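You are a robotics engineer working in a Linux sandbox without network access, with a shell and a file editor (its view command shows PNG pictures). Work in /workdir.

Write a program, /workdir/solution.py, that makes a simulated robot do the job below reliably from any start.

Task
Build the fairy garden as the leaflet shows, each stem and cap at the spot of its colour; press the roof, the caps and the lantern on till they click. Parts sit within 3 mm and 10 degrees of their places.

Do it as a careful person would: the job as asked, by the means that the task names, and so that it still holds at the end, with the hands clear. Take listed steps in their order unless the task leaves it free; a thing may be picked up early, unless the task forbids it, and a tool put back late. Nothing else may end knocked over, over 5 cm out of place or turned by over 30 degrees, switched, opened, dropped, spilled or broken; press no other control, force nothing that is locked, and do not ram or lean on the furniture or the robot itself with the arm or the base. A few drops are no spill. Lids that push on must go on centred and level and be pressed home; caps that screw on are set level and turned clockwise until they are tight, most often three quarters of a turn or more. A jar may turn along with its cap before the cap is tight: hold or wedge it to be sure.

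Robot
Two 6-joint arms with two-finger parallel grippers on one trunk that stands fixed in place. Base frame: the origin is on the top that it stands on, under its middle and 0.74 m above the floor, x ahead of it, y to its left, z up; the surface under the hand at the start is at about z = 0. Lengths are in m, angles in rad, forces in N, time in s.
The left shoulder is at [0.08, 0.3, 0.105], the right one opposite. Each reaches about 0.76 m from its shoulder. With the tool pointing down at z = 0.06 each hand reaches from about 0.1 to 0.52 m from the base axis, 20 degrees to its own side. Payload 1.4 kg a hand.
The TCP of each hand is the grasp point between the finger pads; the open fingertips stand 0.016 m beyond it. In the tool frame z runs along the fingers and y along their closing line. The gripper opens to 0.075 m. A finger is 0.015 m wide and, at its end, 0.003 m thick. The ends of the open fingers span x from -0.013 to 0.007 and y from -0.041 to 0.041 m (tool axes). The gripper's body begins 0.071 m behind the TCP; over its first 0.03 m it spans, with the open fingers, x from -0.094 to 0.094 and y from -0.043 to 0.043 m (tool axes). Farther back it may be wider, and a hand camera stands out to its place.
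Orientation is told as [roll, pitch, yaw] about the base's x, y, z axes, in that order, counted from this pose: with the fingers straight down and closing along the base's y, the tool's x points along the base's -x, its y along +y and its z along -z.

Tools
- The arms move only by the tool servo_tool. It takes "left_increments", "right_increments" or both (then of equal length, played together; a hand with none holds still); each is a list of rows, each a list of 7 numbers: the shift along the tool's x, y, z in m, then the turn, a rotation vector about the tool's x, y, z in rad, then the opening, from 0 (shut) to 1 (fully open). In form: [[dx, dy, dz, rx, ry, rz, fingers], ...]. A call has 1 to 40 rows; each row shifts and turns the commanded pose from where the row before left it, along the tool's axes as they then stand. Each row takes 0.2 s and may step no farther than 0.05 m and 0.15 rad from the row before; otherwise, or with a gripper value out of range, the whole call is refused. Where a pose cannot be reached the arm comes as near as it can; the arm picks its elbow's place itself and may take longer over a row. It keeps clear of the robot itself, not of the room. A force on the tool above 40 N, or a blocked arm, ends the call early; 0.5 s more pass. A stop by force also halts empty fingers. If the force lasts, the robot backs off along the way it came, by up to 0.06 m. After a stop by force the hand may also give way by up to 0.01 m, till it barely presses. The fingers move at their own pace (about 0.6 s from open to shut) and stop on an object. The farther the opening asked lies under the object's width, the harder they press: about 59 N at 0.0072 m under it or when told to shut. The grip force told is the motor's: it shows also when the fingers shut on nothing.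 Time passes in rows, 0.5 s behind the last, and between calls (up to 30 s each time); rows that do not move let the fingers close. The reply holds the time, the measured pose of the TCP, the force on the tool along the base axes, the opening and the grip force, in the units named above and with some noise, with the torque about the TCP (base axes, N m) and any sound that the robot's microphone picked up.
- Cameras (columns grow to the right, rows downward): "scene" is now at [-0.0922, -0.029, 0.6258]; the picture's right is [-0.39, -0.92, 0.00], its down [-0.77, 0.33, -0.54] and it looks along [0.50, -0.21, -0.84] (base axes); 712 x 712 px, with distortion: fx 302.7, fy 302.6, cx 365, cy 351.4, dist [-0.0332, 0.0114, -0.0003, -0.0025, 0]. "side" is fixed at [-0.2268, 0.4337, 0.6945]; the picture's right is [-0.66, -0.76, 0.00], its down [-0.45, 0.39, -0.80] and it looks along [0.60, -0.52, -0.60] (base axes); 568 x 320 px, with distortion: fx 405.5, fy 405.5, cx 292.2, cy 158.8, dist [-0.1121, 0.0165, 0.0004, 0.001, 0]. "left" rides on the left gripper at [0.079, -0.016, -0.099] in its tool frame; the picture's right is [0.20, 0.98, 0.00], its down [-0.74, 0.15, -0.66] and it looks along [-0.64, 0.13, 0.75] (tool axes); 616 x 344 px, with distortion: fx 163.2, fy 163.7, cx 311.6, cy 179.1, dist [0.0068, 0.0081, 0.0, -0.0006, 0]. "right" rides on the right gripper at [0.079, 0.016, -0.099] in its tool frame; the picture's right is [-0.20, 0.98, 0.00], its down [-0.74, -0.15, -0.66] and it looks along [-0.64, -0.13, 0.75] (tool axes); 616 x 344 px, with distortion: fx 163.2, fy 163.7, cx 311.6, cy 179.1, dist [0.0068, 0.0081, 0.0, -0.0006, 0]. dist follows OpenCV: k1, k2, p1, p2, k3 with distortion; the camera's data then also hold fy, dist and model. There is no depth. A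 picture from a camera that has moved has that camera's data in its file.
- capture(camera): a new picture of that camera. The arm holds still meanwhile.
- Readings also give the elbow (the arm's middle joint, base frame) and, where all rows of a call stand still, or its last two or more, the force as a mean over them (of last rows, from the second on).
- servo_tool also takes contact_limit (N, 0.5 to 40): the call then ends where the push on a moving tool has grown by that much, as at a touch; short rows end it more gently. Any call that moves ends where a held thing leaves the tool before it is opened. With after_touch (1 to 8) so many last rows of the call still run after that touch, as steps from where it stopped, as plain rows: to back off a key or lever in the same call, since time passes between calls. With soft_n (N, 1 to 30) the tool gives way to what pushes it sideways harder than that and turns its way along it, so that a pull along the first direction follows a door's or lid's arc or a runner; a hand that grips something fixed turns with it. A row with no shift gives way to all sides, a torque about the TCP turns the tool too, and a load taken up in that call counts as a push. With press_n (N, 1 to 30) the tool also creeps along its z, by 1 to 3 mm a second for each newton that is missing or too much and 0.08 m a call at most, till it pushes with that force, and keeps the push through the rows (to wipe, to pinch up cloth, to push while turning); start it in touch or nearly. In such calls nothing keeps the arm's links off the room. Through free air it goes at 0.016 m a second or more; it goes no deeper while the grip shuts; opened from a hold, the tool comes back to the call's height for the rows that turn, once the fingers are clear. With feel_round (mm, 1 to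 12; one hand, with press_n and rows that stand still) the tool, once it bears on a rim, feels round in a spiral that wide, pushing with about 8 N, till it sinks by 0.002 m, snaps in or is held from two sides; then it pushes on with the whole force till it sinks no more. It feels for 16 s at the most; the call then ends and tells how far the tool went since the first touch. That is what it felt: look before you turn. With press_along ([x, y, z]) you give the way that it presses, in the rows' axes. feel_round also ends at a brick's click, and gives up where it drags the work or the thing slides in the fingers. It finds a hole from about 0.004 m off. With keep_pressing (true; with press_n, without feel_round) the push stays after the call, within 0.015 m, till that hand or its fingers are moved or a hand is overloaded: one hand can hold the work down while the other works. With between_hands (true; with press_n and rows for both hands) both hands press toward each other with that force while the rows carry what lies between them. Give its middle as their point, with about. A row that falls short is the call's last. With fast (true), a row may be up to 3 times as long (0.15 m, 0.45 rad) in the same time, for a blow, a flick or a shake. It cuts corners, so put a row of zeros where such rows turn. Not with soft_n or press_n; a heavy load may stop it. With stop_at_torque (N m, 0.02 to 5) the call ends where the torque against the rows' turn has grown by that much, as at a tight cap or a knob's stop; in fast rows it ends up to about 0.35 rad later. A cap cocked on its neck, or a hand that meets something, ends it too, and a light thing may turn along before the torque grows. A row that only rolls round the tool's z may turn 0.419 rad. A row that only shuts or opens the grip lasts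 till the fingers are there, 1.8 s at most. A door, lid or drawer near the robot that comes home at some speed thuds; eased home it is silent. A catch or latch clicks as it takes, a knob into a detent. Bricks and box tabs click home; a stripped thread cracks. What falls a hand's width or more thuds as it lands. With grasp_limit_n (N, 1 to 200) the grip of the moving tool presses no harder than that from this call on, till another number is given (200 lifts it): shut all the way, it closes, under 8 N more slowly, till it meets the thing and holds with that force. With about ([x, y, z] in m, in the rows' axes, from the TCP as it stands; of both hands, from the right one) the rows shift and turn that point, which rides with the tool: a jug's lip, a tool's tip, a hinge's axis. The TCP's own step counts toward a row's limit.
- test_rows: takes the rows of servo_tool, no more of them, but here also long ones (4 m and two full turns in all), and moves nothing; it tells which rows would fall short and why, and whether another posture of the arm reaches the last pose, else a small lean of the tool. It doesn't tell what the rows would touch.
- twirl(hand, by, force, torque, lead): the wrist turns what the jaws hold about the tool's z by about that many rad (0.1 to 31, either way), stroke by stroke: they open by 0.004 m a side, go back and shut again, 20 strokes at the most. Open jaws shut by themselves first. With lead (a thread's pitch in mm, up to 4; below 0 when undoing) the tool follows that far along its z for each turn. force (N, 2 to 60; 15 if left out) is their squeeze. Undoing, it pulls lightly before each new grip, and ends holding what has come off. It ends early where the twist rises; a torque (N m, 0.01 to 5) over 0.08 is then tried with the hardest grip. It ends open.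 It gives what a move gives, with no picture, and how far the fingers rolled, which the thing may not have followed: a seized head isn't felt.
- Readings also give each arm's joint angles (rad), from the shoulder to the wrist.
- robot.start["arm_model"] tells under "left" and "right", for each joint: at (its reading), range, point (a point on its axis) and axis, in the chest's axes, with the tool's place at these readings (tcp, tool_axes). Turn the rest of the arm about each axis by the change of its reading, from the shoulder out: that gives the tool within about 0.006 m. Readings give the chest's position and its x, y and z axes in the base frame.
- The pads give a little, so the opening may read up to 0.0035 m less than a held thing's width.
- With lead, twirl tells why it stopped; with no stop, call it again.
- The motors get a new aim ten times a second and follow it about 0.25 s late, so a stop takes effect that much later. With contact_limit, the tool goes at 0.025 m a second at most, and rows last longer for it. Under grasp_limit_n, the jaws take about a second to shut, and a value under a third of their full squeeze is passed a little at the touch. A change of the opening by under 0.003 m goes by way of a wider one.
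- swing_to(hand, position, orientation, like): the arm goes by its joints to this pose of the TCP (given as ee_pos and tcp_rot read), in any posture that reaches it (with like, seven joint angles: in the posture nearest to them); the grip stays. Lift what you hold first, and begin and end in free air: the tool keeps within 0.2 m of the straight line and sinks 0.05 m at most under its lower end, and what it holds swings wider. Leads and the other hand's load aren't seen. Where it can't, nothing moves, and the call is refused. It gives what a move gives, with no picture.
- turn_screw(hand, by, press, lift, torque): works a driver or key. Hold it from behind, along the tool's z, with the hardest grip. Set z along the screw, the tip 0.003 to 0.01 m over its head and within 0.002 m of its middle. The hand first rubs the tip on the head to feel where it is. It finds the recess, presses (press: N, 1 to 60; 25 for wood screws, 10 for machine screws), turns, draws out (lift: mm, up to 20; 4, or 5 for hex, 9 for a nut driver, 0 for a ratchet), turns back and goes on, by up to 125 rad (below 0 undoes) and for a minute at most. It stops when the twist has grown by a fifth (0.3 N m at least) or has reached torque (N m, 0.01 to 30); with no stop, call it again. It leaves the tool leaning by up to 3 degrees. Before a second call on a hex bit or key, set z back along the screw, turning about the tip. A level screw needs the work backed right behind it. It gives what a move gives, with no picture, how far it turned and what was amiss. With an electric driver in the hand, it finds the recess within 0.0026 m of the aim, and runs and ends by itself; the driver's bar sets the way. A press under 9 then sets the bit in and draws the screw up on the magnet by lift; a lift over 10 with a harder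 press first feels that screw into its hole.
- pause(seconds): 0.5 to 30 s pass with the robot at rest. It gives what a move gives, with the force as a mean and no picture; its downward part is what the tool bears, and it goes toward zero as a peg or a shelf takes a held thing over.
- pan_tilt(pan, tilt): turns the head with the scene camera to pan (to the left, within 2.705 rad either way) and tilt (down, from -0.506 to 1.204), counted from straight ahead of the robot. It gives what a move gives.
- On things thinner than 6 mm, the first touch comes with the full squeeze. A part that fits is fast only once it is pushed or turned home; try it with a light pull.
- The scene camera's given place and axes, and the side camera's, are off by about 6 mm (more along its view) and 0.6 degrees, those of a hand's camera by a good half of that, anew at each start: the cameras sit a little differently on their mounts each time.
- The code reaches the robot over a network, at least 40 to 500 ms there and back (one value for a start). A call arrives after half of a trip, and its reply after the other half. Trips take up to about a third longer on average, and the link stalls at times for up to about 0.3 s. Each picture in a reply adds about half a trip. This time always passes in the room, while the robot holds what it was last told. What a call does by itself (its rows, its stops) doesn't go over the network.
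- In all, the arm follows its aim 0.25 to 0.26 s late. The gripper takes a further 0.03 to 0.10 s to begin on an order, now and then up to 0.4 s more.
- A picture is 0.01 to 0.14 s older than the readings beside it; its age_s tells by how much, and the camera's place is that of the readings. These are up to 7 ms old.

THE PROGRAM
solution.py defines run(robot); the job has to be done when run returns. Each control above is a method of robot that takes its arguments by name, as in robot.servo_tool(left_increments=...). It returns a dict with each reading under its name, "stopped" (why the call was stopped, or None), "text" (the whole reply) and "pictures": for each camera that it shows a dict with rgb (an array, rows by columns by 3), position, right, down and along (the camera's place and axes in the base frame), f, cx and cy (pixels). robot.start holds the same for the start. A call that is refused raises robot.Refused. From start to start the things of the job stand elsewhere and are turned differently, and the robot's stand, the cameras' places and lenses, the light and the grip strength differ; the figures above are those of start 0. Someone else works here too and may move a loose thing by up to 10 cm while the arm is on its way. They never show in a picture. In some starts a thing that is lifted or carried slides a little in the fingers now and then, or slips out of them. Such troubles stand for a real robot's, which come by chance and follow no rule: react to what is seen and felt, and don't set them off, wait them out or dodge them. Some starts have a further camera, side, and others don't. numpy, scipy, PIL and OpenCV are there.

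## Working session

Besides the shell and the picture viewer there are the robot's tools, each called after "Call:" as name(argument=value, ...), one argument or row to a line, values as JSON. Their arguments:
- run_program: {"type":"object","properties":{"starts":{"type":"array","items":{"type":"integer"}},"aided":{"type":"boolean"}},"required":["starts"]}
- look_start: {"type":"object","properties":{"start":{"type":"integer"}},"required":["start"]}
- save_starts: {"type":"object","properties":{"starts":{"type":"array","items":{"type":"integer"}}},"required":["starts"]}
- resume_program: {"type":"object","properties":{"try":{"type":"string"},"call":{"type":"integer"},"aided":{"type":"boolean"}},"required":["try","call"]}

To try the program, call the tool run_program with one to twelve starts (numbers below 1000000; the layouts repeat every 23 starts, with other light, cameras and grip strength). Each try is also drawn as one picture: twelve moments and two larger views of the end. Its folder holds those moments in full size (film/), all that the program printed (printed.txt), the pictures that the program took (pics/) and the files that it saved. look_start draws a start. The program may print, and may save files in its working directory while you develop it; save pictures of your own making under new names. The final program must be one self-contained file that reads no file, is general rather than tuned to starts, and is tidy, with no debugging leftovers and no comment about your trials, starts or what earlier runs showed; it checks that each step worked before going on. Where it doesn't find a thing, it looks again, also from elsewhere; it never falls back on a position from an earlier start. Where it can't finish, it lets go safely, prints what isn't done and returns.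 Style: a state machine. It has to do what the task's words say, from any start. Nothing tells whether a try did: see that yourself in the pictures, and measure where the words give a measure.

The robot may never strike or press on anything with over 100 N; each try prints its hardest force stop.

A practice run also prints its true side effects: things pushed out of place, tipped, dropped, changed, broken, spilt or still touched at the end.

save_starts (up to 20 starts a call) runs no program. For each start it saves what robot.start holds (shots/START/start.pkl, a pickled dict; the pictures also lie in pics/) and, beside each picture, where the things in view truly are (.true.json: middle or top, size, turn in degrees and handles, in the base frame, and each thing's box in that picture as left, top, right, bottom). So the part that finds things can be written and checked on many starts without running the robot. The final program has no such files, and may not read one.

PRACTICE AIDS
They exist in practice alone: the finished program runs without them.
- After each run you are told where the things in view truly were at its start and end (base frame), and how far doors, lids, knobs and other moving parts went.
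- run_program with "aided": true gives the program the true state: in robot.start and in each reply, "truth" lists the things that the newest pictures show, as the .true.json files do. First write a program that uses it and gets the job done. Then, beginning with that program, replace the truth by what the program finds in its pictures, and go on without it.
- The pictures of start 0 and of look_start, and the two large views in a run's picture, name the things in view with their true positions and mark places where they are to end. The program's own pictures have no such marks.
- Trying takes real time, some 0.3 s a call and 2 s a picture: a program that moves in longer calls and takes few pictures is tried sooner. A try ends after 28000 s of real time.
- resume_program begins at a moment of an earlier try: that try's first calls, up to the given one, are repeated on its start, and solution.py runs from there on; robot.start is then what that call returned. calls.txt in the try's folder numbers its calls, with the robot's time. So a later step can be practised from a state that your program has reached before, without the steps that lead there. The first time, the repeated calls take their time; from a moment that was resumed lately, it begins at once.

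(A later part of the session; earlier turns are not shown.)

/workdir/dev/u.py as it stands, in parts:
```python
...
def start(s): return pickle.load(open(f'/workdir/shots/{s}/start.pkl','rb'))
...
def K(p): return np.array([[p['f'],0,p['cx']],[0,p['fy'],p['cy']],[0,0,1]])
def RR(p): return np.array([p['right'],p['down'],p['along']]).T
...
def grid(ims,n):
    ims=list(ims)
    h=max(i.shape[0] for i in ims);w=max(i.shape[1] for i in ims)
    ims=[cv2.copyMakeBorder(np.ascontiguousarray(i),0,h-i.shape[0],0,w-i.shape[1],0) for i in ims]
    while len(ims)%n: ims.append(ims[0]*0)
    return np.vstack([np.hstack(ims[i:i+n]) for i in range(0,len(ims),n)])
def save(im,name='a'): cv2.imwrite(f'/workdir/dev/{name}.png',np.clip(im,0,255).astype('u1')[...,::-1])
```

Call:
run_program(
  starts=[0],
  aided=true,
)

```text
start 0: the program ran to its end; ended at 25 s after 25 calls; force stops 0; side effects: none; picture: runs/005_start0/film.png
truly, at the start (base frame, m): garden base middle [0.327, -0.189, 0.015], turned -78.0 degrees; electric tea light middle [0.139, -0.073, 0.017], turned -102.0 degrees; lower storey middle [0.286, 0.013, 0.023], turned -90.0 degrees; upper storey middle [0.38, 0.015, 0.019], turned -90.0 degrees; chimney pot middle [0.44, 0.014, 0.01], turned -62.0 degrees; cottage door middle [0.213, 0.12, 0.025], turned -99.0 degrees; picket fence middle [0.253, 0.113, 0.021], turned -99.0 degrees; picket fence middle [0.292, 0.107, 0.021], turned -99.0 degrees; picket fence middle [0.332, 0.101, 0.021], turned -99.0 degrees; tall stem middle [0.38, -0.407, 0.03], turned -107.0 degrees; medium stem middle [0.406, -0.474, 0.023], turned -66.0 degrees; short stem middle [0.419, -0.525, 0.016], turned -106.0 degrees; lamp post middle [0.428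, -0.388, 0.033], turned -85.0 degrees; tree stump middle [0.489, -0.52, 0.01], turned -89.0 degrees; little bridge middle [0.151, -0.373, 0.016], turned -98.0 degrees; cottage roof middle [0.462, 0.111, 0.032], turned -76.0 degrees
truly, at the end (base frame, m): garden base middle [0.327, -0.189, 0.015], turned -78.0 degrees; electric tea light middle [0.139, -0.073, 0.017], turned -102.0 degrees; lower storey middle [0.286, 0.013, 0.023], turned -90.0 degrees; upper storey middle [0.38, 0.015, 0.019], turned -90.0 degrees; chimney pot middle [0.44, 0.014, 0.01], turned -62.0 degrees; cottage door middle [0.213, 0.12, 0.025], turned -99.0 degrees; picket fence middle [0.253, 0.113, 0.021], turned -99.0 degrees; picket fence middle [0.292, 0.107, 0.021], turned -99.0 degrees; picket fence middle [0.332, 0.101, 0.021], turned -99.0 degrees; tall stem middle [0.38, -0.407, 0.03], turned -107.0 degrees; medium stem middle [0.406, -0.474, 0.023], turned -66.0 degrees; short stem middle [0.419, -0.525, 0.016], turned -106.0 degrees; lamp post middle [0.428, -0.388, 0.033], turned -85.0 degrees; tree stump middle [0.489, -0.52, 0.01], turned -89.0 degrees; little bridge middle [0.151, -0.373, 0.016], turned -98.0 degrees; cottage roof middle [0.462, 0.111, 0.032], turned -76.0 degrees
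swing_to 1.0s 1.4 [0.412, -0.2502, 0.2536] [-0.007, -0.979, 0.03] [-0.4, -2.3, 4.2] None []
swing_to 1.0s 3.0 [0.6032, -0.3118, 0.2541] [0.017, -1.135, -0.053] [-7.8, 0.5, -5.6] None []
swing_to 1.0s 4.8 [0.6039, -0.2069, 0.2721] [-0.009, -1.19, 0.07] [-10.3, -0.6, -5.3] None []
swing_to 1.4s 6.6 [0.6051, -0.1165, 0.2768] [0.008, -1.213, 0.054] [-9.6, -2.0, -7.2] None []
swing_to 1.0s 8.6 [0.6038, -0.0275, 0.2778] [0.026, -1.213, 0.028] [-11.0, -6.0, -8.8] None []
swing_to 1.1s 10.9 [0.5696, -0.0391, 0.1683] [-0.122, -1.119, 0.132] [10.2, 6.1, 2.7] None []
swing_to 1.3s 12.9 [0.5763, -0.138, 0.1876] [-0.028, -1.173, -0.03] [7.7, 3.2, 3.2] None []
swing_to 1.0s 15.0 [0.5776, -0.2289, 0.1864] [-0.012, -1.169, -0.051] [8.3, 0.2, 2.3] None []
swing_to 1.0s 16.9 [0.5789, -0.3195, 0.1846] [0.003, -1.166, -0.068] [8.6, -0.4, 2.3] None []
swing_to 1.0s 18.7 [0.5399, -0.3123, 0.1101] [0.013, -1.016, -0.035] [4.8, -0.5, 0.9] None []
swing_to 1.2s 20.5 [0.5329, -0.2099, 0.1127] [0.0, -1.033, 0.061] [-5.6, -0.9, -2.1] None []
swing_to 1.0s 22.3 [0.5339, -0.1186, 0.1216] [0.023, -1.065, 0.042] [-7.6, -2.3, -1.6] None []
swing_to 1.1s 24.1 [0.5326, -0.0281, 0.1234] [0.038, -1.066, 0.024] [-7.7, -4.0, -2.0] None []
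```

```bash
cd /workdir && python3 - <<'E'
import sys; sys.path.insert(0,'dev')
from u import *
log=pickle.load(open('runs/005_start0/log.pkl','rb'))
ps=[r['pictures']['right'] for n,k,r in log if n=='capture']
order=[3,2,1,0,4,5,6,7,11,10,9,8]
o=np.array([0.52,0.032,0.003]); up=np.array([0.42,0,0.91]); n=np.array([-0.91,0,0.42]); rt=np.array([0.02,-1,0])
ims=[]
for k,i in enumerate(order):
    p=ps[i]; u=[0.06,0.15,0.24,0.33][k%4]; v=[0.225,0.14,0.055][k//4]
    U,V=np.meshgrid(u+np.linspace(-.06,.06,480),v+np.linspace(.055,-.055,440))
    P=o+U[...,None]*rt+V[...,None]*up
    c=(P-p['position'])@RR(p)
    uv=cv2.projectPoints(c.reshape(-1,3),np.zeros(3),np.zeros(3),K(p),p['dist'])[0].reshape(440,480,2).astype('f4')
    im=cv2.remap(p['rgb'],uv[...,0],uv[...,1],cv2.INTER_LANCZOS4)
    ims.append(im*(235./np.percentile(im,90)))
save(grid(ims,4))
E
```

```text
(no output)
```

View /workdir/dev/a.png

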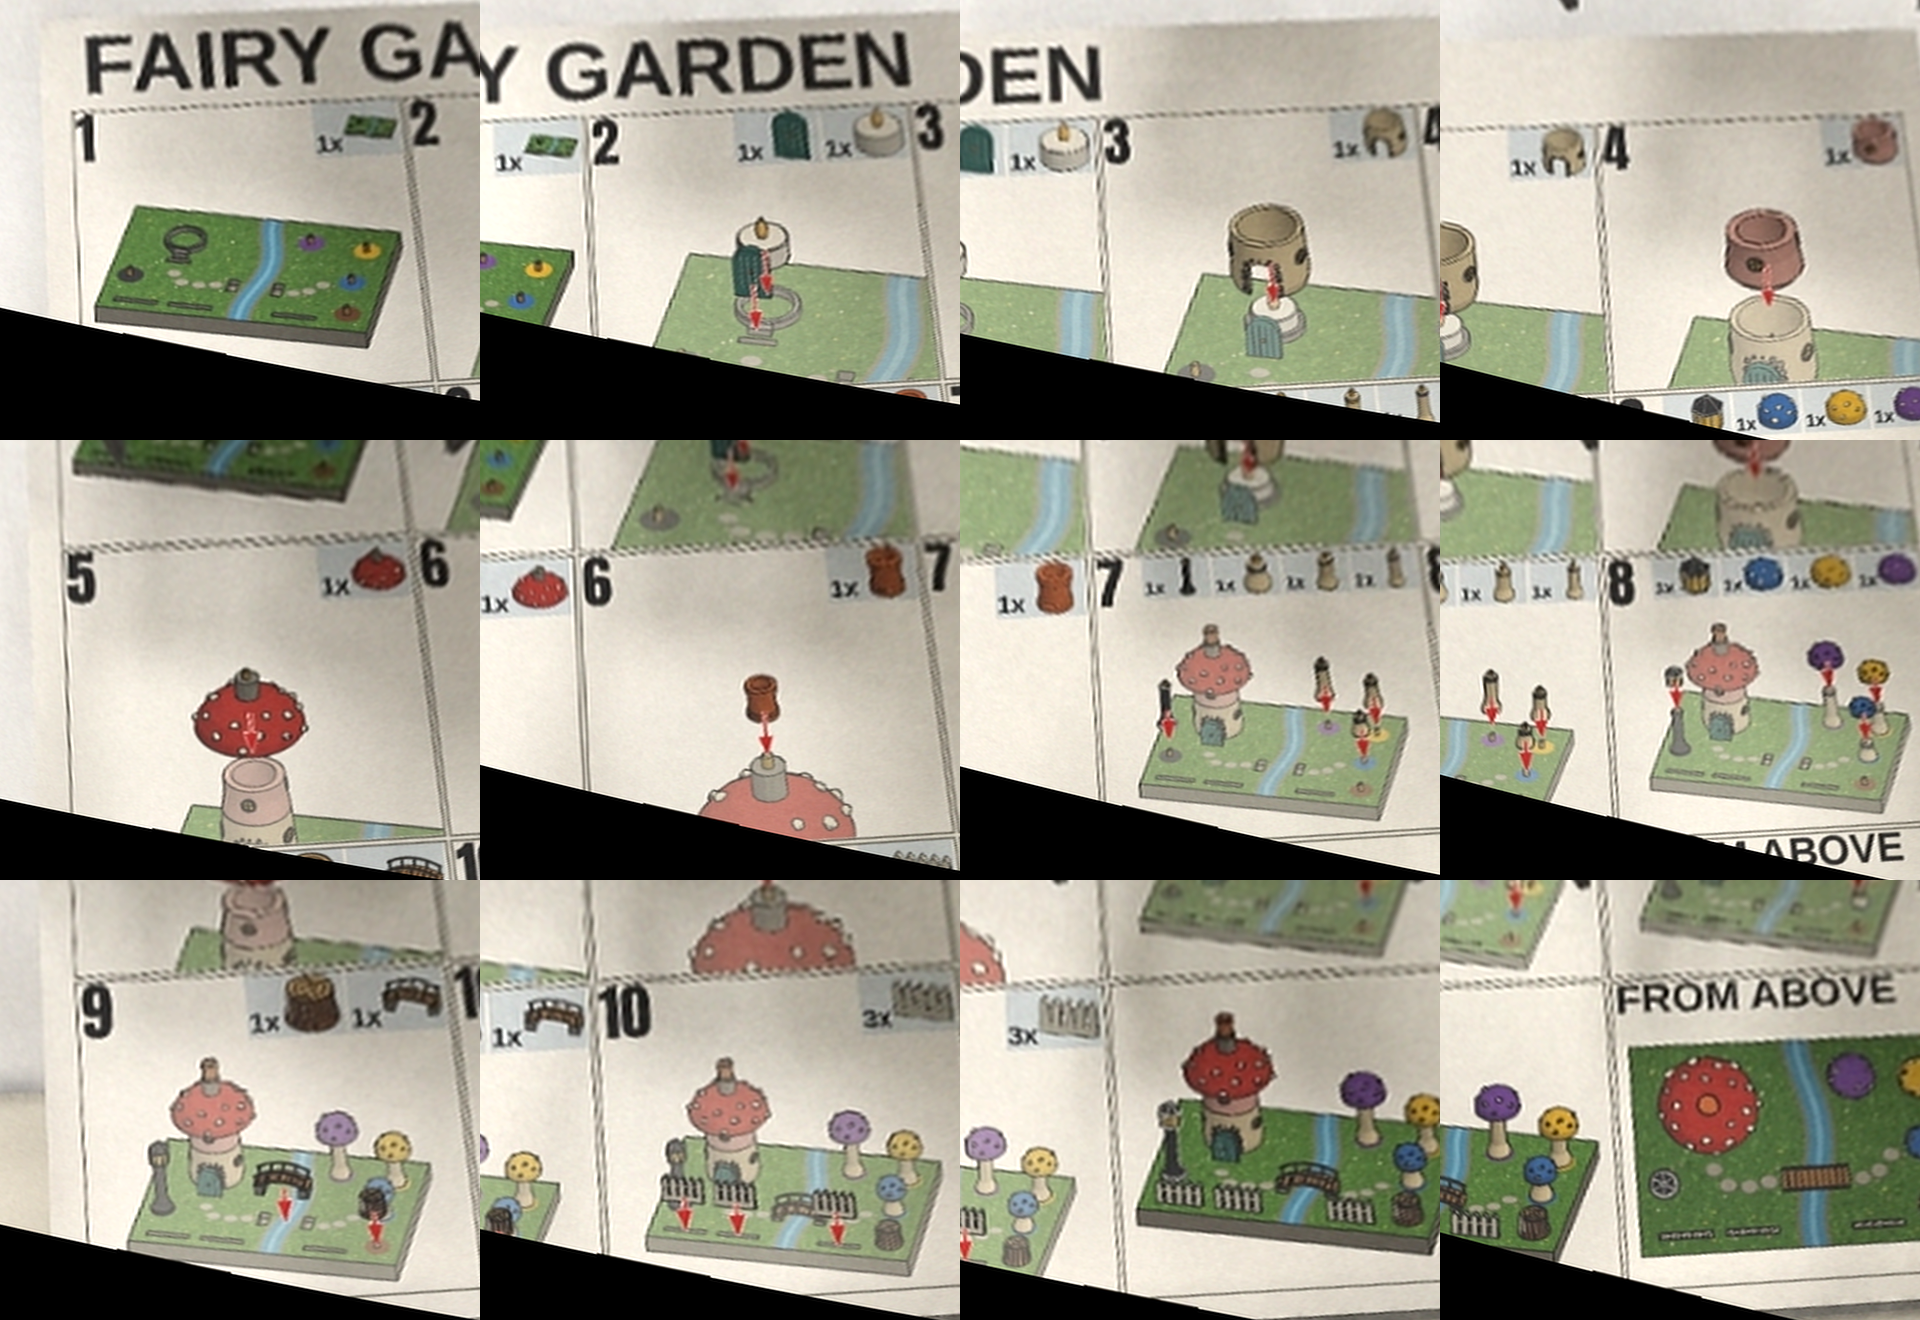

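```bash
cd /workdir
python3 - <<'E'
import sys; sys.path.insert(0,'dev')
from u import *
R0=np.diag([-1.,1,-1])
def fk(m,q,pts=False):
    R=np.eye(3);t=np.zeros(3);P=[];A=[]
    for i in range(7):
        if i==2: continue
        a=np.array(m['axis'][i]);a/=np.linalg.norm(a);p=np.array(m['point'][i])
        P.append(R@p+t+[0,0,.105]);A.append(R@a)
        r=Rot.from_rotvec(a*(q[i]-m['at'][i])).as_matrix()
        t=R@(p-r@p)+t;R=R@r
    if pts: return np.array(P),np.array(A),R@m['tcp']+t+[0,0,.105],R@np.array(m['tool_axes']).T
    return R@m['tcp']+t+[0,0,.105],R@np.array(m['tool_axes']).T
for s in (0,1):
  for h in ('left','right'):
    m=start(s)['arm_model'][h]
    P,A,t,R=fk(m,[0,0,0,np.pi/2,0,np.pi/2,0],True)
    print(np.hstack([P,A]),t,R.ravel())
for s,run in ((1,'004'),(0,'005')):
    m=start(s)['arm_model']['right']
    e=[]
    for n,k,r in pickle.load(open(f'runs/{run}_start{s}/log.pkl','rb')):
        if n=='capture':continue
        p,R=fk(m,r['right_joint angles'])
        Rr=Rot.from_euler('xyz',r['right_tcp_rot']).as_matrix()@R0
        e.append(np.r_[p-r['right_ee_pos'],Rot.from_matrix(R@Rr.T).as_rotvec()])
    print(np.mean(e,0),np.std(e,0))
E
```

```text
[[ 0.06    0.3     0.0641  0.      0.     -1.    ]
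 [ 0.08    0.2999  0.105  -0.0001  1.      0.    ]
 [ 0.08    0.3     0.3691 -0.0001  1.      0.    ]
 [ 0.3249  0.2999  0.4291 -0.0001  1.      0.    ]
 [ 0.399   0.3     0.4686  0.0001  0.      1.    ]
 [ 0.4342  0.3     0.4291 -1.     -0.0001  0.0001]] [0.5652 0.3    0.3851] [-0.0001 -0.0001  1.     -0.0001  1.      0.0001 -1.     -0.0001 -0.0001]
[[ 0.06   -0.3     0.0641  0.      0.      1.    ]
 [ 0.08   -0.3     0.105   0.      1.      0.    ]
 [ 0.08   -0.3     0.3691  0.      1.      0.    ]
 [ 0.3249 -0.2999  0.4291  0.      1.      0.    ]
 [ 0.3989 -0.3     0.4687  0.     -0.     -1.    ]
 [ 0.4342 -0.3     0.4292  1.      0.      0.    ]] [ 0.5652 -0.2999  0.3851] [ 0.0001  0.      1.     -0.      1.      0.     -1.      0.0001  0.    ]
[[ 0.06    0.3     0.0641  0.      0.     -1.    ]
 [ 0.08    0.3     0.105  -0.      1.      0.    ]
 [ 0.08    0.2999  0.3691 -0.      1.      0.    ]
 [ 0.3249  0.3     0.429  -0.      1.      0.    ]
 [ 0.3989  0.3     0.4685  0.     -0.      1.    ]
 [ 0.4342  0.3     0.429  -1.     -0.      0.0001]] [0.5652 0.3001 0.385 ] [-0.0001 -0.      1.     -0.0001  1.      0.     -1.     -0.0001 -0.0001]
[[ 0.06   -0.3     0.0641  0.      0.      1.    ]
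 [ 0.08   -0.3     0.105  -0.0001  1.      0.    ]
 [ 0.08   -0.3     0.369  -0.0001  1.     -0.    ]
 [ 0.325  -0.3     0.429  -0.0001  1.      0.    ]
 [ 0.399  -0.3     0.4685 -0.0001 -0.0001 -1.    ]
 [ 0.4343 -0.3     0.429   1.      0.     -0.0001]] [ 0.5653 -0.3     0.385 ] [-0.     -0.0001  1.     -0.      1.      0.     -1.     -0.0001 -0.0001]
[-0.0001 -0.0001  0.     -0.0002  0.0003 -0.0002] [0.0002 0.0002 0.0003 0.001  0.0009 0.001 ]
[-0.      0.      0.0002  0.     -0.0005  0.0002] [0.0002 0.0002 0.0004 0.0008 0.0009 0.001 ]
```

```bash
cd /workdir && cat > dev/kin.py <<'E'
import numpy as np
from scipy.spatial.transform import Rotation as Rot
R0=np.diag([-1.,1,-1])
def rv(v): return Rot.from_rotvec(v).as_matrix()
def lg(R): return Rot.from_matrix(R).as_rotvec()
def pose(R=np.eye(3),p=(0,0,0)):
    T=np.eye(4);T[:3,:3]=R;T[:3,3]=p;return T
def inv(T): return pose(T[:3,:3].T,-T[:3,:3].T@T[:3,3])
def tool(p,rpy): return pose(Rot.from_euler('xyz',rpy).as_matrix()@R0,p)
def rpy(T): return Rot.from_matrix(T[:3,:3]@R0).as_euler('xyz')
Q0=np.array([0,0,np.pi/2,0,np.pi/2,0])
LO=np.array([-2.58309,-1.53589,0.03491,-1.53589,0.03491,-2.05949]);HI=np.array([3.01942,2.05949,3.05433,1.53589,3.10669,2.05949])
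class Kin:
    def __init__(s,hand):
        s.hand=hand; s.m=m=1 if hand=='right' else -1; y=-0.3*m
        s.P=np.array([[.06,y,.0641],[.08,y,.105],[.08,y,.369],[.325,y,.429],[.399,y,.429],[.399,y,.429]])
        s.A=np.array([[0,0,m],[0,1,0],[0,1,0],[0,1,0],[0,0,-m],[m,0,0]],float)
        s.T0=pose(np.array([[0,0,1],[0,1,0],[-1,0,0.]]),[.5652,y,.385])
    def frames(s,q):
        T=np.eye(4);F=[]
        for i in range(6):
            r=rv(s.A[i]*(q[i]-Q0[i]));T=T@pose(r,s.P[i]-r@s.P[i]);F.append(T)
        return F
    def fk(s,q): return s.frames(q)[-1]@s.T0
    def jac(s,q):
        F=s.frames(q);p=(F[-1]@s.T0)[:3,3];J=np.zeros((6,6))
        for i,T in enumerate(F):
            a=T[:3,:3]@s.A[i];o=T[:3,:3]@s.P[i]+T[:3,3];J[:3,i]=np.cross(a,p-o);J[3:,i]=a
        return J
    def ik(s,T):
        R=T[:3,:3];W=T[:3,3]-R@[.044,0,.1662]-s.P[0]*[1,1,0]
        a=np.arctan2(W[1],W[0]);Ra=rv([0,0,-a])@R;z=Ra[:,2]
        th=np.arctan2(-z[2],z[0]);b=np.arcsin(np.clip(z[1],-1,1))
        r=np.hypot(W[0],W[1])-.02-.074*np.cos(th);h=W[2]-.105+.074*np.sin(th)
        l1,l2=.264,np.hypot(.245,.06);c=(r*r+h*h-l1*l1-l2*l2)/(2*l1*l2)
        if abs(c)>1:return None
        e=np.arccos(c);q2=np.arctan2(r,h)-np.arctan2(l2*np.sin(e),l1+l2*c);q3=e+np.arctan2(.06,.245)
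        q4=th-q2-(q3-np.pi/2)
        M=(rv([0,th,0])@rv([0,0,b])).T@Ra@s.T0[:3,:3].T
        return np.array([s.m*a,q2,q3,q4,np.pi/2-s.m*b,s.m*np.arctan2(M[2,1],M[1,1])])
def rowof(A,B,g):
    D=inv(A)@B;return [*map(float,D[:3,3]),*map(float,lg(D[:3,:3])),float(g)]
def readq(k,r):
    h=k.hand;q=np.delete(r[h+'_joint angles'],2);T=tool(r[h+'_ee_pos'],r[h+'_tcp_rot']);F=k.fk(q)
    e=np.r_[T[:3,3]-F[:3,3],lg(T[:3,:3]@F[:3,:3].T)];w=np.r_[[1/1e-4]*3,[1/6e-4]*3]
    return q+np.linalg.lstsq(np.vstack([k.jac(q)*w[:,None],np.eye(6)/6e-4]),np.r_[e*w,np.zeros(6)],rcond=None)[0]
E
python3 - <<'E'
import sys; sys.path.insert(0,'dev')
from u import *; from kin import *
for h in('left','right'):
    k=Kin(h)
    q=np.array([.3,.2,1.9,1.,1.2,.7]);print(k.ik(k.fk(q))-q)
    d=start(1);print(readq(k,d),d[h+'_joint angles'],d['arm_model'][h]['at'])
E
cat > solution.py <<'E'
import sys; sys.path.insert(0,'/workdir/dev')
import pickle,time
from kin import *
def run(robot):
    log=[]
    k=Kin('right')
    T=tool([0.33,-0.2,0.12],[0,0,0]);q0=k.ik(T)
    r=robot.swing_to(hand='right',position=list(T[:3,3]),orientation=[0,0,0]);log.append(('swing',q0,r))
    st={'T':T}
    def go(qs,tag):
        rows=[]
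        for q in qs:
            B=k.fk(q);rows.append(rowof(st['T'],B,1));st['T']=B
        t=time.time();r=robot.servo_tool(right_increments=rows);r['real']=time.time()-t;log.append((tag,qs[-1],r))
    for i in range(3): go([q0],'zero')
    d=np.array([1,1,-1,1,2,2])*0.004
    for s in list(range(1,11))+list(range(9,-11,-1)): go([q0+d*s],'step')
    log.append(('pause',q0-10*d,robot.pause(seconds=5)))
    amp=np.array([.035,.035,-.035,.04,.04,.04])
    rng=np.random.default_rng(0)
    for n in (6,10,16):
      for i in range(4):
        q=q0+rng.normal(size=6)*0.01
        qs=[q]
        for j in range(n): qs+=[q+amp*(1-j/n)*(-1)**j]*2
        go(qs+[q],'dither%d'%n)
    pickle.dump(log,open('log.pkl','wb'))
E
```

```text
[-0. -0.  0.  0.  0. -0.]
[0.0099 0.4401 1.3355 1.3705 1.5569 0.0189] [0.01, 0.44, 0.0, 1.335, 1.37, 1.557, 0.019] [0.01012, 0.44017, 0.0, 1.33483, 1.37078, 1.55683, 0.01833]
[-0. -0.  0.  0.  0. -0.]
[-1.0303  0.0317  1.8086  1.3157  1.5809 -1.0141] [-1.03, 0.031, 0.0, 1.808, 1.316, 1.581, -1.014] [-1.03009, 0.03229, 0.0, 1.80868, 1.31545, 1.58057, -1.01404]
```

Call:
run_program(
  starts=[0],
  aided=true,
)

```text
start 0: the program ran to its end; ended at 112 s after 47 calls; force stops 0; side effects: none; picture: runs/006_start0/film.png
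truly, at the start (base frame, m): garden base middle [0.327, -0.189, 0.015], turned -78.0 degrees; electric tea light middle [0.139, -0.073, 0.017], turned -102.0 degrees; lower storey middle [0.286, 0.013, 0.023], turned -90.0 degrees; upper storey middle [0.38, 0.015, 0.019], turned -90.0 degrees; chimney pot middle [0.44, 0.014, 0.01], turned -62.0 degrees; cottage door middle [0.213, 0.12, 0.025], turned -99.0 degrees; picket fence middle [0.253, 0.113, 0.021], turned -99.0 degrees; picket fence middle [0.292, 0.107, 0.021], turned -99.0 degrees; picket fence middle [0.332, 0.101, 0.021], turned -99.0 degrees; tall stem middle [0.38, -0.407, 0.03], turned -107.0 degrees; medium stem middle [0.406, -0.474, 0.023], turned -66.0 degrees; short stem middle [0.419, -0.525, 0.016], turned -106.0 degrees; lamp post middle [0.428, -0.388, 0.033], turned -85.0 degrees; tree stump middle [0.489, -0.52, 0.01], turned -89.0 degrees; little bridge middle [0.151, -0.373, 0.016], turned -98.0 degrees; cottage roof middle [0.462, 0.111, 0.032], turned -76.0 degrees
truly, at the end (base frame, m): garden base middle [0.327, -0.189, 0.015], turned -78.0 degrees; electric tea light middle [0.139, -0.073, 0.017], turned -102.0 degrees; lower storey middle [0.286, 0.013, 0.023], turned -90.0 degrees; upper storey middle [0.38, 0.015, 0.019], turned -90.0 degrees; chimney pot middle [0.44, 0.014, 0.01], turned -62.0 degrees; cottage door middle [0.213, 0.12, 0.025], turned -99.0 degrees; picket fence middle [0.253, 0.113, 0.021], turned -99.0 degrees; picket fence middle [0.292, 0.107, 0.021], turned -99.0 degrees; picket fence middle [0.332, 0.101, 0.021], turned -99.0 degrees; tall stem middle [0.38, -0.407, 0.03], turned -107.0 degrees; medium stem middle [0.406, -0.474, 0.023],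 turned -66.0 degrees; short stem middle [0.419, -0.525, 0.016], turned -106.0 degrees; lamp post middle [0.428, -0.388, 0.033], turned -85.0 degrees; tree stump middle [0.489, -0.52, 0.01], turned -89.0 degrees; little bridge middle [0.151, -0.373, 0.016], turned -98.0 degrees; cottage roof middle [0.462, 0.111, 0.032], turned -76.0 degrees
```

```bash
cd /workdir && cat >> dev/u.py <<'E'
def last(n=1): return sorted(glob.glob('/workdir/runs/*'),key=lambda s:int(s.split('/')[-1].split('_')[0]))[-n]
E
python3 - <<'E'
import sys; sys.path.insert(0,'dev')
from u import *; from kin import *
np.set_printoptions(precision=1)
k=Kin('right');log=pickle.load(open(last()+'/log.pkl','rb'));q0=log[0][1]
for tag,qc,r in log:
    q=readq(k,r);tau=k.jac(q).T@np.r_[r['right_contact_force'],r['right_moment']]
    print(tag,'%.1f'%r.get('real',0),round((qc-q0)[0]*1000),(q-qc)*1000,np.round(tau*100).astype(int),(np.array(r['right_ee_pos'])-k.fk(qc)[:3,3])*1000,r['stopped'] or '')
E
```

```text
swing 0.0 0 [  4.8  11.1 -19.4  32.1 -11.7 -45.3] [  10  -95 -176  -75  -16   -2] [-3.7  0.3  2.7] 
zero 1.1 0 [  5.   11.1 -14.8  14.5 -12.1 -13.2] [  21  -70 -195 -113  -25    1] [-0.9  2.7  0.9] 
zero 1.0 0 [  5.1  10.8 -14.2  14.4 -12.1 -13.2] [  25  -55 -172 -103  -23   -1] [-1.   2.7  0.8] 
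zero 0.8 0 [  5.1  10.5 -13.7  14.2 -11.8 -12.2] [  72  -69 -174  -93  -50    3] [-1.   2.6  0.8] 
step 0.8 4 [  1.6   6.3  -9.5  10.  -16.5 -18.4] [  27  -65 -141  -64  -25   -1] [-1.1  2.2  0.9] 
step 1.7 8 [ -0.    2.6  -5.9   6.7 -14.2 -15.2] [ -1 -38 -75 -29  -5 -12] [-1.   1.5  1. ] 
step 0.7 12 [ -2.1  -1.4  -1.9   2.7 -13.3 -13.7] [  7 -25 -61 -33 -13  -8] [-0.7  0.8  1.1] 
step 0.8 16 [ -5.3  -4.8   1.2   0.7 -14.4 -17.8] [-32  32 107  73  19 -18] [-0.7 -0.2  1.2] 
step 1.2 20 [ -9.5  -9.3   5.3  -4.2 -18.  -16.4] [-22   9  61  48  12 -15] [-0.5 -0.6  1.3] 
step 1.0 24 [ -5.6 -13.2   9.3  -7.4 -13.3 -15.8] [-26  49 164 103  17 -25] [-0.9 -0.2  1.4] 
step 1.5 28 [ -8.8 -12.7  12.4 -10.6 -15.4 -18.5] [-38  85 228 133  30 -29] [-0.5 -1.   0.5] 
step 1.0 32 [ -3.4 -16.4  15.6 -12.4 -13.6 -16.1] [-25  50 211 149  15 -27] [-1.4  0.2  0.7] 
step 1.1 36 [ -7.6 -10.5  15.4  -9.3 -16.3 -13.2] [-12  87 271 167   7 -25] [-1.7 -0.6 -0.7] 
step 0.7 40 [ -8.7 -14.5  18.6 -12.1 -18.9 -16.2] [-27  65 210 129  16 -22] [-2.  -0.7 -0.4] 
step 0.6 36 [ -4.4 -10.3  14.4  -7.9 -10.   -6.5] [-39  69 200 118  22 -22] [-1.7 -0.5 -0.6] 
step 1.4 32 [-1.8 -6.6 10.6 -5.4 -4.8 -0.2] [-18  43 114  68  10 -10] [-1.4 -0.2 -0.7] 
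step 1.0 28 [ 2.5 -2.5  6.3 -1.4  3.2  7.4] [  0  35 103  60  -6   6] [-1.2  0.1 -0.7] 
step 0.7 24 [ 2.8  0.6  1.9  1.5  9.4 14.1] [  7 -18 -24  -6  -3  13] [-0.6 -0.3 -0.6] 
step 0.8 20 [ 6.3  4.6 -2.1  5.7 14.5 14.7] [ 26  18  -2 -17 -11  17] [-0.6 -0.2 -0.6] 
step 0.8 16 [ 7.3  8.8 -6.3  9.8 13.6 15.6] [-11  -8 -72 -56  13  11] [-0.6  0.2 -0.7] 
step 1.4 12 [ 6.6 11.7 -9.1 11.3 16.4 16.3] [   5  -87 -229 -134   -5   23] [-0.1 -0.2 -0.9] 
step 1.0 8 [  8.2  16.8 -13.   11.7  19.7  19.5] [  35  -76 -238 -150  -20   22] [ 0.8  0.1 -1.5] 
step 0.8 4 [ 7.3 20.1 -7.6  7.3 16.5 15. ] [  29  -27 -204 -162  -19   27] [ 0.4  0.1 -3.7] 
step 0.8 0 [  4.2  23.5 -11.8  11.6  14.2  12.9] [  30  -58 -217 -145  -23   30] [ 0.6 -0.4 -3.5] 
step 0.8 -4 [  5.1  21.8 -14.6  12.5  15.3  15.9] [  22  -75 -247 -155  -18   20] [ 1.1 -0.  -2.5] 
step 1.8 -8 [  6.4  24.7 -16.4  14.   12.9  12. ] [  20  -51 -237 -165  -15   25] [ 0.8  0.5 -2.7] 
step 0.9 -12 [  7.2  20.4 -12.1  11.8  16.3  15.9] [  11  -48 -236 -169  -13   24] [ 0.5  0.2 -2.7] 
step 1.1 -16 [  7.7  24.  -16.   14.6  18.8  18.7] [  17  -33 -137  -95  -13   20] [ 0.8  0.1 -2.7] 
step 1.1 -20 [  8.8  22.3 -15.   13.1  20.3  14.7] [ -12  -91 -278 -171    0   23] [ 0.8  0.  -2.6] 
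step 1.2 -24 [  7.1  25.6 -17.8  16.4  16.4  15.4] [ -22  -50 -263 -193    0   26] [ 0.7  0.2 -2.7] 
step 1.9 -28 [  8.8  21.2 -13.9  14.9  17.7  18.8] [  31  -70 -260 -173  -27   26] [ 0.2  0.4 -2.4] 
step 1.1 -32 [  8.1  20.4 -14.   11.7  18.5  21. ] [   2  -66 -239 -155  -12   26] [ 0.8  0.5 -2.3] 
step 1.1 -36 [  5.4  23.5 -16.6  15.3  16.8  12.7] [  -1  -36 -259 -200  -13   25] [ 0.9 -0.6 -2.5] 
step 1.0 -40 [  5.1  23.6 -16.6  14.7  16.1  15.1] [   5  -64 -257 -172  -16   26] [ 1.1 -0.4 -2.5] 
pause 0.0 -40 [  3.1  21.9 -14.6  12.6  13.3  12.6] [  28  -44 -209 -145  -25   26] [ 1.1 -0.6 -2.5] 
dither6 3.9 1 [ 1.3  1.3  2.3 -2.5  2.1 -1. ] [ -4 -11 -24 -13   2  -2] [ 0.1  0.  -0.9] 
dither6 3.3 13 [-0.7  0.6  4.9 -1.3  2.9 -2. ] [-5 13 12  2  7 -1] [-0.6 -1.1 -1.3] 
dither6 4.6 -23 [ 0.7  3.4  2.6  0.4  0.7 -4.3] [  7  -4 -25 -12  -7   1] [-0.7 -0.3 -1.5] 
dither6 3.5 4 [-0.8  3.1  2.3 -2.6  2.2 -1.7] [  2 -29 -50 -22   0   3] [ 0.2 -0.8 -1.6] 
dither10 4.9 9 [-1.1  2.2  5.  -2.8  2.5 -0.4] [ 9 -7 -4  1  1  2] [-0.2 -0.9 -1.8] 
dither10 5.7 -10 [-0.7  6.2 -3.9  1.5  1.1  0.9] [ -4 -20 -95 -69   0  13] [ 0.8 -0.1 -0.8] 
dither10 5.5 -7 [-0.1  4.1  1.2 -0.5  1.6  0.4] [ -9   2 -60 -56   6   1] [-0.1 -0.3 -1.4] 
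dither10 5.2 13 [-0.   2.5  3.2  0.4  1.1 -1.5] [ 32  11   2 -10 -17  11] [-0.9 -0.5 -1.4] 
dither16 7.9 18 [-2.3  2.3  3.3 -2.3  0.6 -0.4] [13 24 41 17 -1  4] [ 0.1 -0.8 -1.5] 
dither16 8.2 -13 [-2.1  3.9 -0.2  2.2  0.  -1.5] [-10  30  53  24   7  -2] [-0.2 -0.7 -0.9] 
dither16 7.9 -4 [-3.5  3.6  0.9  0.   0.1 -3.5] [-13  10  15   0   9   0] [ 0.1 -1.1 -1.2] 
dither16 8.4 16 [-2.3  1.9  0.9  1.9  0.1 -1.7] [  1  11  -8 -15   1   2] [-0.4 -0.9 -0.6] 
```

```bash
cd /workdir
python3 - <<'E'
import sys; sys.path.insert(0,'dev')
from u import *; from kin import *
ims=[]
for s in range(23):
    d=start(s)
    p=d['pictures']['right']
    T=inv(tool(d['right_ee_pos'],d['right_tcp_rot']))@pose(RR(p),p['position'])
    if s<5: print(s,T[:3,3],lg(T[:3,:3]),p['cx'],p['cy'],p['fy'],p['dist'],d['pictures']['scene']['position'])
    im=p['rgb'][::-1,::-1][40:344,110:490].copy();cv2.putText(im,str(s),(5,20),0,.7,(255,0,0),2);ims.append(im)
save(grid(ims,5))
E
```

```text
0 [ 0.0789  0.0166 -0.1003] [-0.5142 -0.6325  1.6882] 311.6 179.1 163.7 [ 0.0068  0.0081  0.     -0.0006  0.    ] [-0.0922 -0.029   0.6258]
1 [ 0.0787  0.0165 -0.0999] [-0.5151 -0.6318  1.689 ] 311.6 179.1 163.7 [ 0.0068  0.0081  0.     -0.0006  0.    ] [-0.0882 -0.0398  0.6386]
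2 [ 0.0794  0.0163 -0.1001] [-0.5158 -0.6307  1.6888] 311.6 179.1 163.7 [ 0.0068  0.0081  0.     -0.0006  0.    ] [-0.0943 -0.0395  0.6312]
3 [ 0.0791  0.0165 -0.1   ] [-0.5149 -0.6314  1.6895] 311.6 179.1 163.7 [ 0.0068  0.0081  0.     -0.0006  0.    ] [-0.0997 -0.0163  0.6171]
4 [ 0.0792  0.0161 -0.1003] [-0.5138 -0.6307  1.6901] 311.6 179.1 163.7 [ 0.0068  0.0081  0.     -0.0006  0.    ] [-0.0966 -0.0343  0.626 ]
```

View /workdir/dev/a.png

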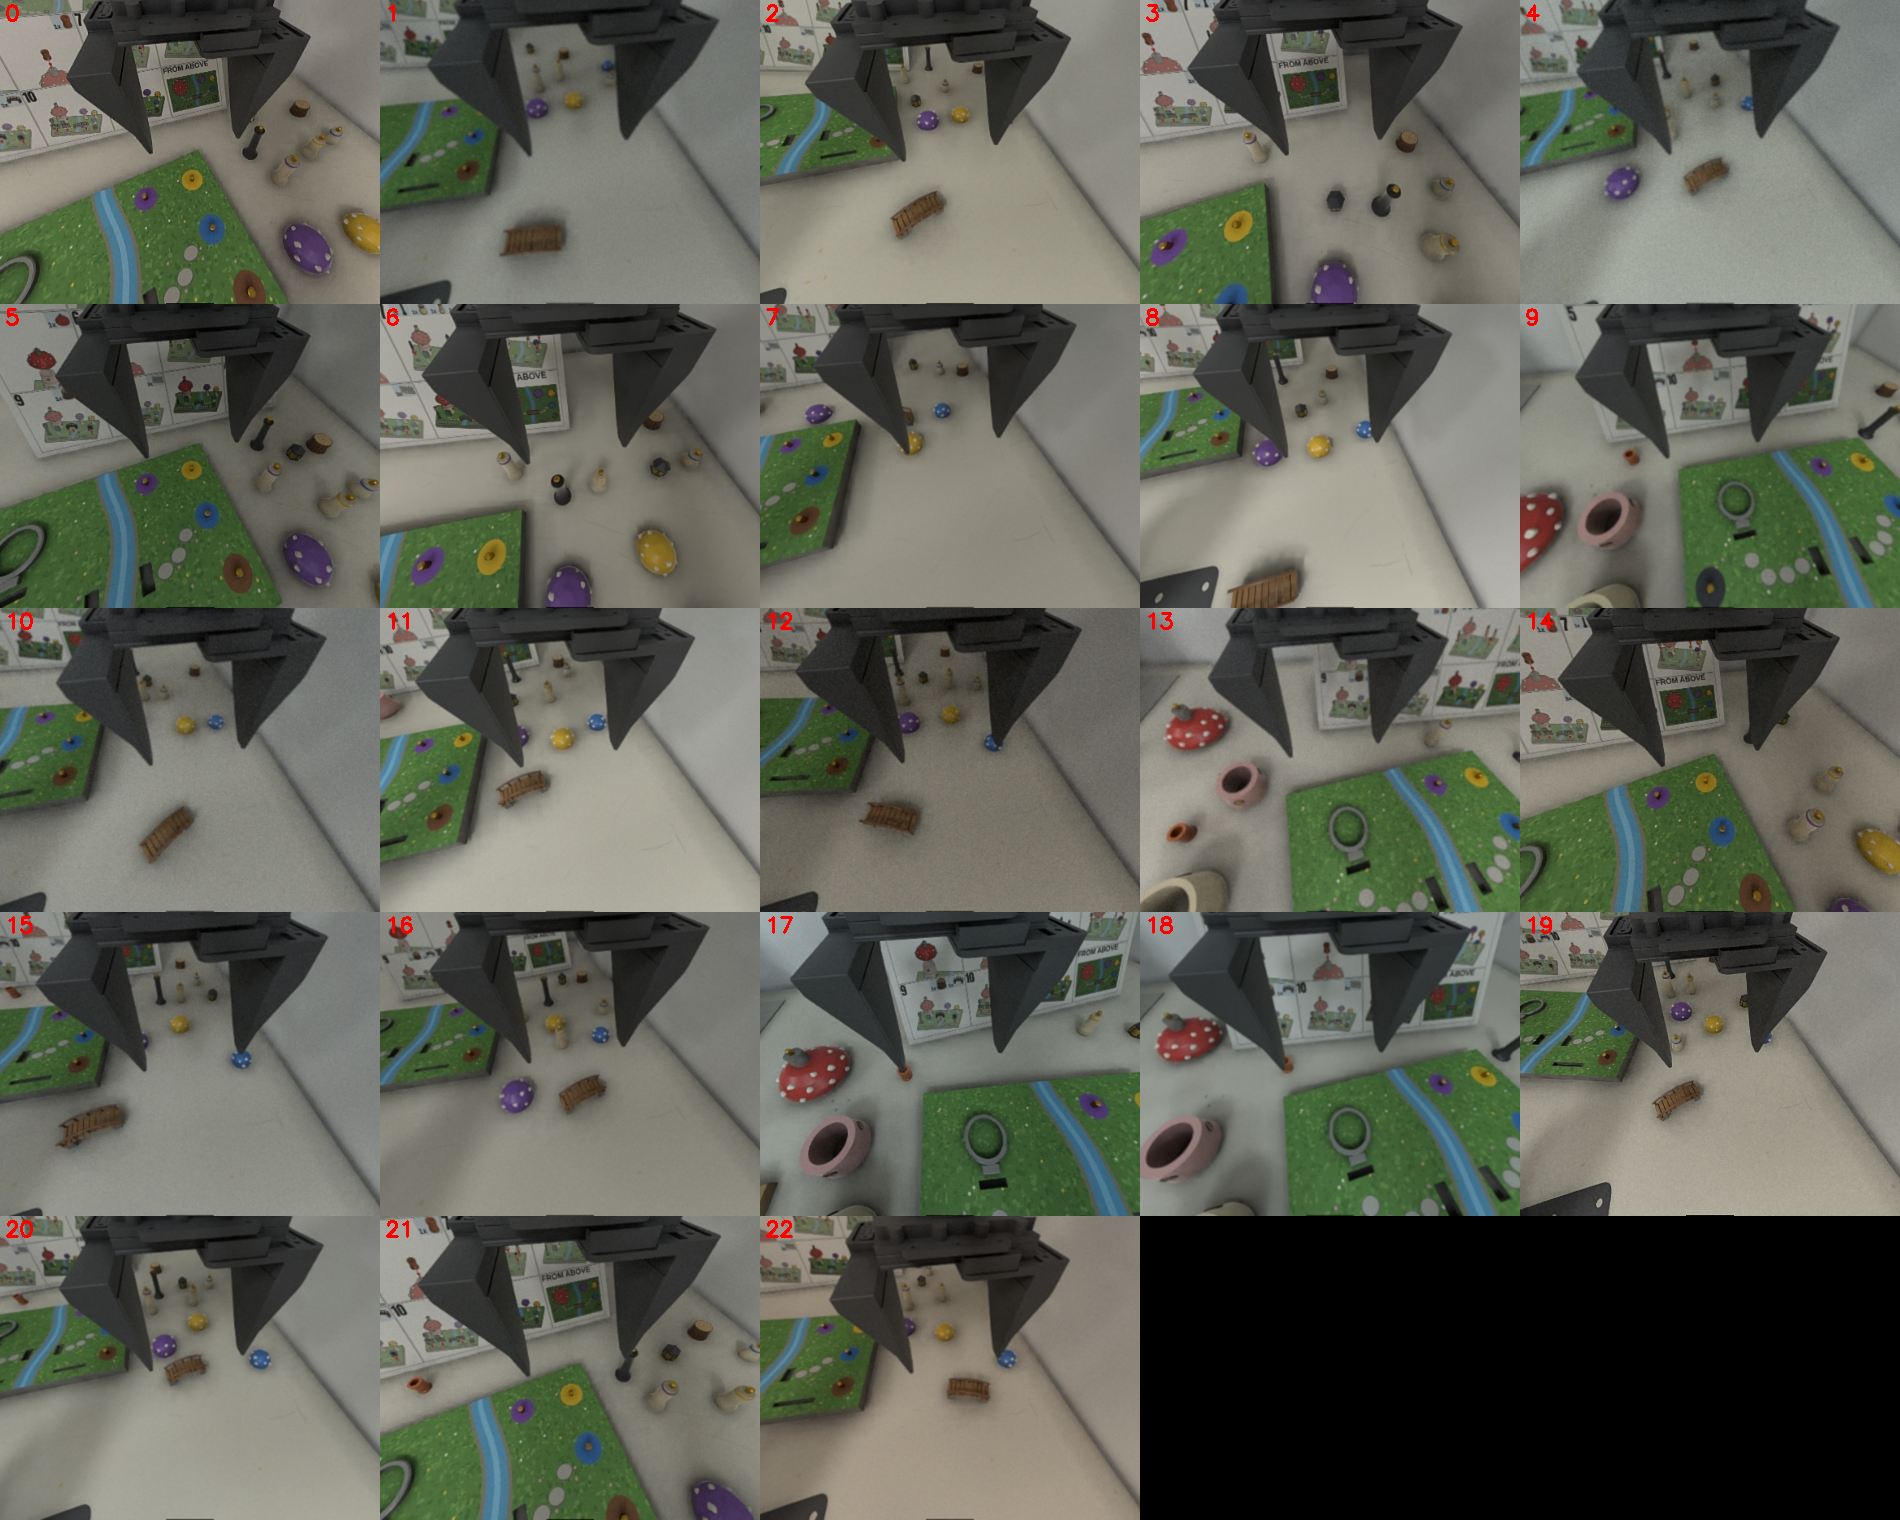

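```bash
cd /workdir && cat > solution.py <<'E'
import sys; sys.path.insert(0,'/workdir/dev')
import pickle,time
from kin import *
def run(robot):
    t0=time.time()
    log=[]
    k=Kin('right')
    tr={}
    for t in robot.start['truth']: tr.setdefault(t['name'],t)
    b=np.array(tr['garden base']['centre'])
    def view(p,o,tag):
        T=tool(p,o);q=k.ik(T)
        if q is None or (q<LO+.05).any() or (q>HI-.05).any(): return False
        try: robot.swing_to(hand='right',position=list(map(float,p)),orientation=list(map(float,o)),like=list(map(float,np.insert(q,2,0))))
        except robot.Refused as e: return False
        if tag is None: return True
        r=robot.pause(seconds=0.5);c=robot.capture(camera='right')
        log.append((tag,q,r,c['pictures']['right']));return True
    rng=np.random.default_rng(1)
    n=0
    while n<36:
        o=[rng.uniform(-.3,.3),rng.uniform(-.5,.35),rng.uniform(-1.1,1.3)]
        z=rng.uniform(.085,.16)
        R=tool([0,0,0],o)[:3,:3]
        aim=b+[rng.uniform(-.01,.07),rng.uniform(-.12,.12),0]
        d=R@[0.25,0,1];p=aim+d*(z-.02)/d[2]
        if p[0]>.45: continue
        n+=view(p,o,'base')
    for y in (-.09,0,.09):
        for x in (-.02,.04,.09): view(b+[x,y,.05],[0,0,0.2],'close')
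    pickle.dump(log,open('log.pkl','wb'))
    print(t0%1000,time.time()%1000)
E
```

```text
(no output)
```

Call:
run_program(
  starts=[0,3],
  aided=true,
)

```text
start 0: the program ran to its end; ended at 156 s after 135 calls; force stops 0; side effects: none; picture: runs/007_start0/film.png
truly, at the start (base frame, m): garden base middle [0.327, -0.189, 0.015], turned -78.0 degrees; electric tea light middle [0.139, -0.073, 0.017], turned -102.0 degrees; lower storey middle [0.286, 0.013, 0.023], turned -90.0 degrees; upper storey middle [0.38, 0.015, 0.019], turned -90.0 degrees; chimney pot middle [0.44, 0.014, 0.01], turned -62.0 degrees; cottage door middle [0.213, 0.12, 0.025], turned -99.0 degrees; picket fence middle [0.253, 0.113, 0.021], turned -99.0 degrees; picket fence middle [0.292, 0.107, 0.021], turned -99.0 degrees; picket fence middle [0.332, 0.101, 0.021], turned -99.0 degrees; tall stem middle [0.38, -0.407, 0.03], turned -107.0 degrees; medium stem middle [0.406, -0.474, 0.023], turned -66.0 degrees; short stem middle [0.419, -0.525, 0.016], turned -106.0 degrees; lamp post middle [0.428, -0.388, 0.033], turned -85.0 degrees; tree stump middle [0.489, -0.52, 0.01], turned -89.0 degrees; little bridge middle [0.151, -0.373, 0.016], turned -98.0 degrees; cottage roof middle [0.462, 0.111, 0.032], turned -76.0 degrees
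truly, at the end (base frame, m): garden base middle [0.327, -0.189, 0.015], turned -78.0 degrees; electric tea light middle [0.139, -0.073, 0.017], turned -102.0 degrees; lower storey middle [0.286, 0.013, 0.023], turned -90.0 degrees; upper storey middle [0.38, 0.015, 0.019], turned -90.0 degrees; chimney pot middle [0.44, 0.014, 0.01], turned -62.0 degrees; cottage door middle [0.213, 0.12, 0.025], turned -99.0 degrees; picket fence middle [0.253, 0.113, 0.021], turned -99.0 degrees; picket fence middle [0.292, 0.107, 0.021], turned -99.0 degrees; picket fence middle [0.332, 0.101, 0.021], turned -99.0 degrees; tall stem middle [0.38, -0.407, 0.03], turned -107.0 degrees; medium stem middle [0.406, -0.474, 0.023], turned -66.0 degrees; short stem middle [0.419, -0.525, 0.016], turned -106.0 degrees; lamp post middle [0.428, -0.388, 0.033], turned -85.0 degrees; tree stump middle [0.489, -0.52, 0.01], turned -89.0 degrees; little bridge middle [0.151, -0.373, 0.016], turned -98.0 degrees; cottage roof middle [0.462, 0.111, 0.032], turned -76.0 degrees
730.0736925601959 925.5412364006042

start 3: the program ran to its end; ended at 97 s after 132 calls; force stops 0; side effects: none; picture: runs/007_start3/film.png
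truly, at the start (base frame, m): garden base middle [0.307, -0.083, 0.015], turned -83.0 degrees; electric tea light middle [0.138, -0.017, 0.017], turned -118.0 degrees; lower storey middle [0.275, 0.122, 0.023], turned -88.0 degrees; upper storey middle [0.348, 0.14, 0.019], turned -91.0 degrees; chimney pot middle [0.474, 0.13, 0.01], turned -90.0 degrees; cottage door middle [0.161, 0.206, 0.025], turned -91.0 degrees; picket fence middle [0.201, 0.206, 0.021], turned -91.0 degrees; picket fence middle [0.241, 0.205, 0.021], turned -91.0 degrees; picket fence middle [0.281, 0.204, 0.021], turned -91.0 degrees; tall stem middle [0.463, -0.198, 0.03], turned -64.0 degrees; medium stem middle [0.315, -0.386, 0.023], turned -117.0 degrees; short stem middle [0.367, -0.431, 0.016], turned -81.0 degrees; lamp post middle [0.363, -0.347, 0.033], turned -126.0 degrees; tree stump middle [0.441, -0.422, 0.01], turned -64.0 degrees; little bridge middle [0.144, -0.355, 0.016], turned -115.0 degrees; cottage roof middle [0.545, 0.181, 0.032], turned -85.0 degrees
truly, at the end (base frame, m): garden base middle [0.307, -0.083, 0.015], turned -83.0 degrees; electric tea light middle [0.138, -0.017, 0.017], turned -118.0 degrees; lower storey middle [0.275, 0.122, 0.023], turned -88.0 degrees; upper storey middle [0.348, 0.14, 0.019], turned -91.0 degrees; chimney pot middle [0.474, 0.13, 0.01], turned -90.0 degrees; cottage door middle [0.161, 0.206, 0.025], turned -91.0 degrees; picket fence middle [0.201, 0.206, 0.021], turned -91.0 degrees; picket fence middle [0.241, 0.205, 0.021], turned -91.0 degrees; picket fence middle [0.281, 0.204, 0.021], turned -91.0 degrees; tall stem middle [0.463, -0.198, 0.03], turned -64.0 degrees; medium stem middle [0.315, -0.386, 0.023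], turned -117.0 degrees; short stem middle [0.367, -0.431, 0.016], turned -81.0 degrees; lamp post middle [0.363, -0.347, 0.033], turned -126.0 degrees; tree stump middle [0.441, -0.422, 0.01], turned -64.0 degrees; little bridge middle [0.144, -0.355, 0.016], turned -115.0 degrees; cottage roof middle [0.545, 0.181, 0.032], turned -85.0 degrees
727.0996158123016 871.7607109546661
```

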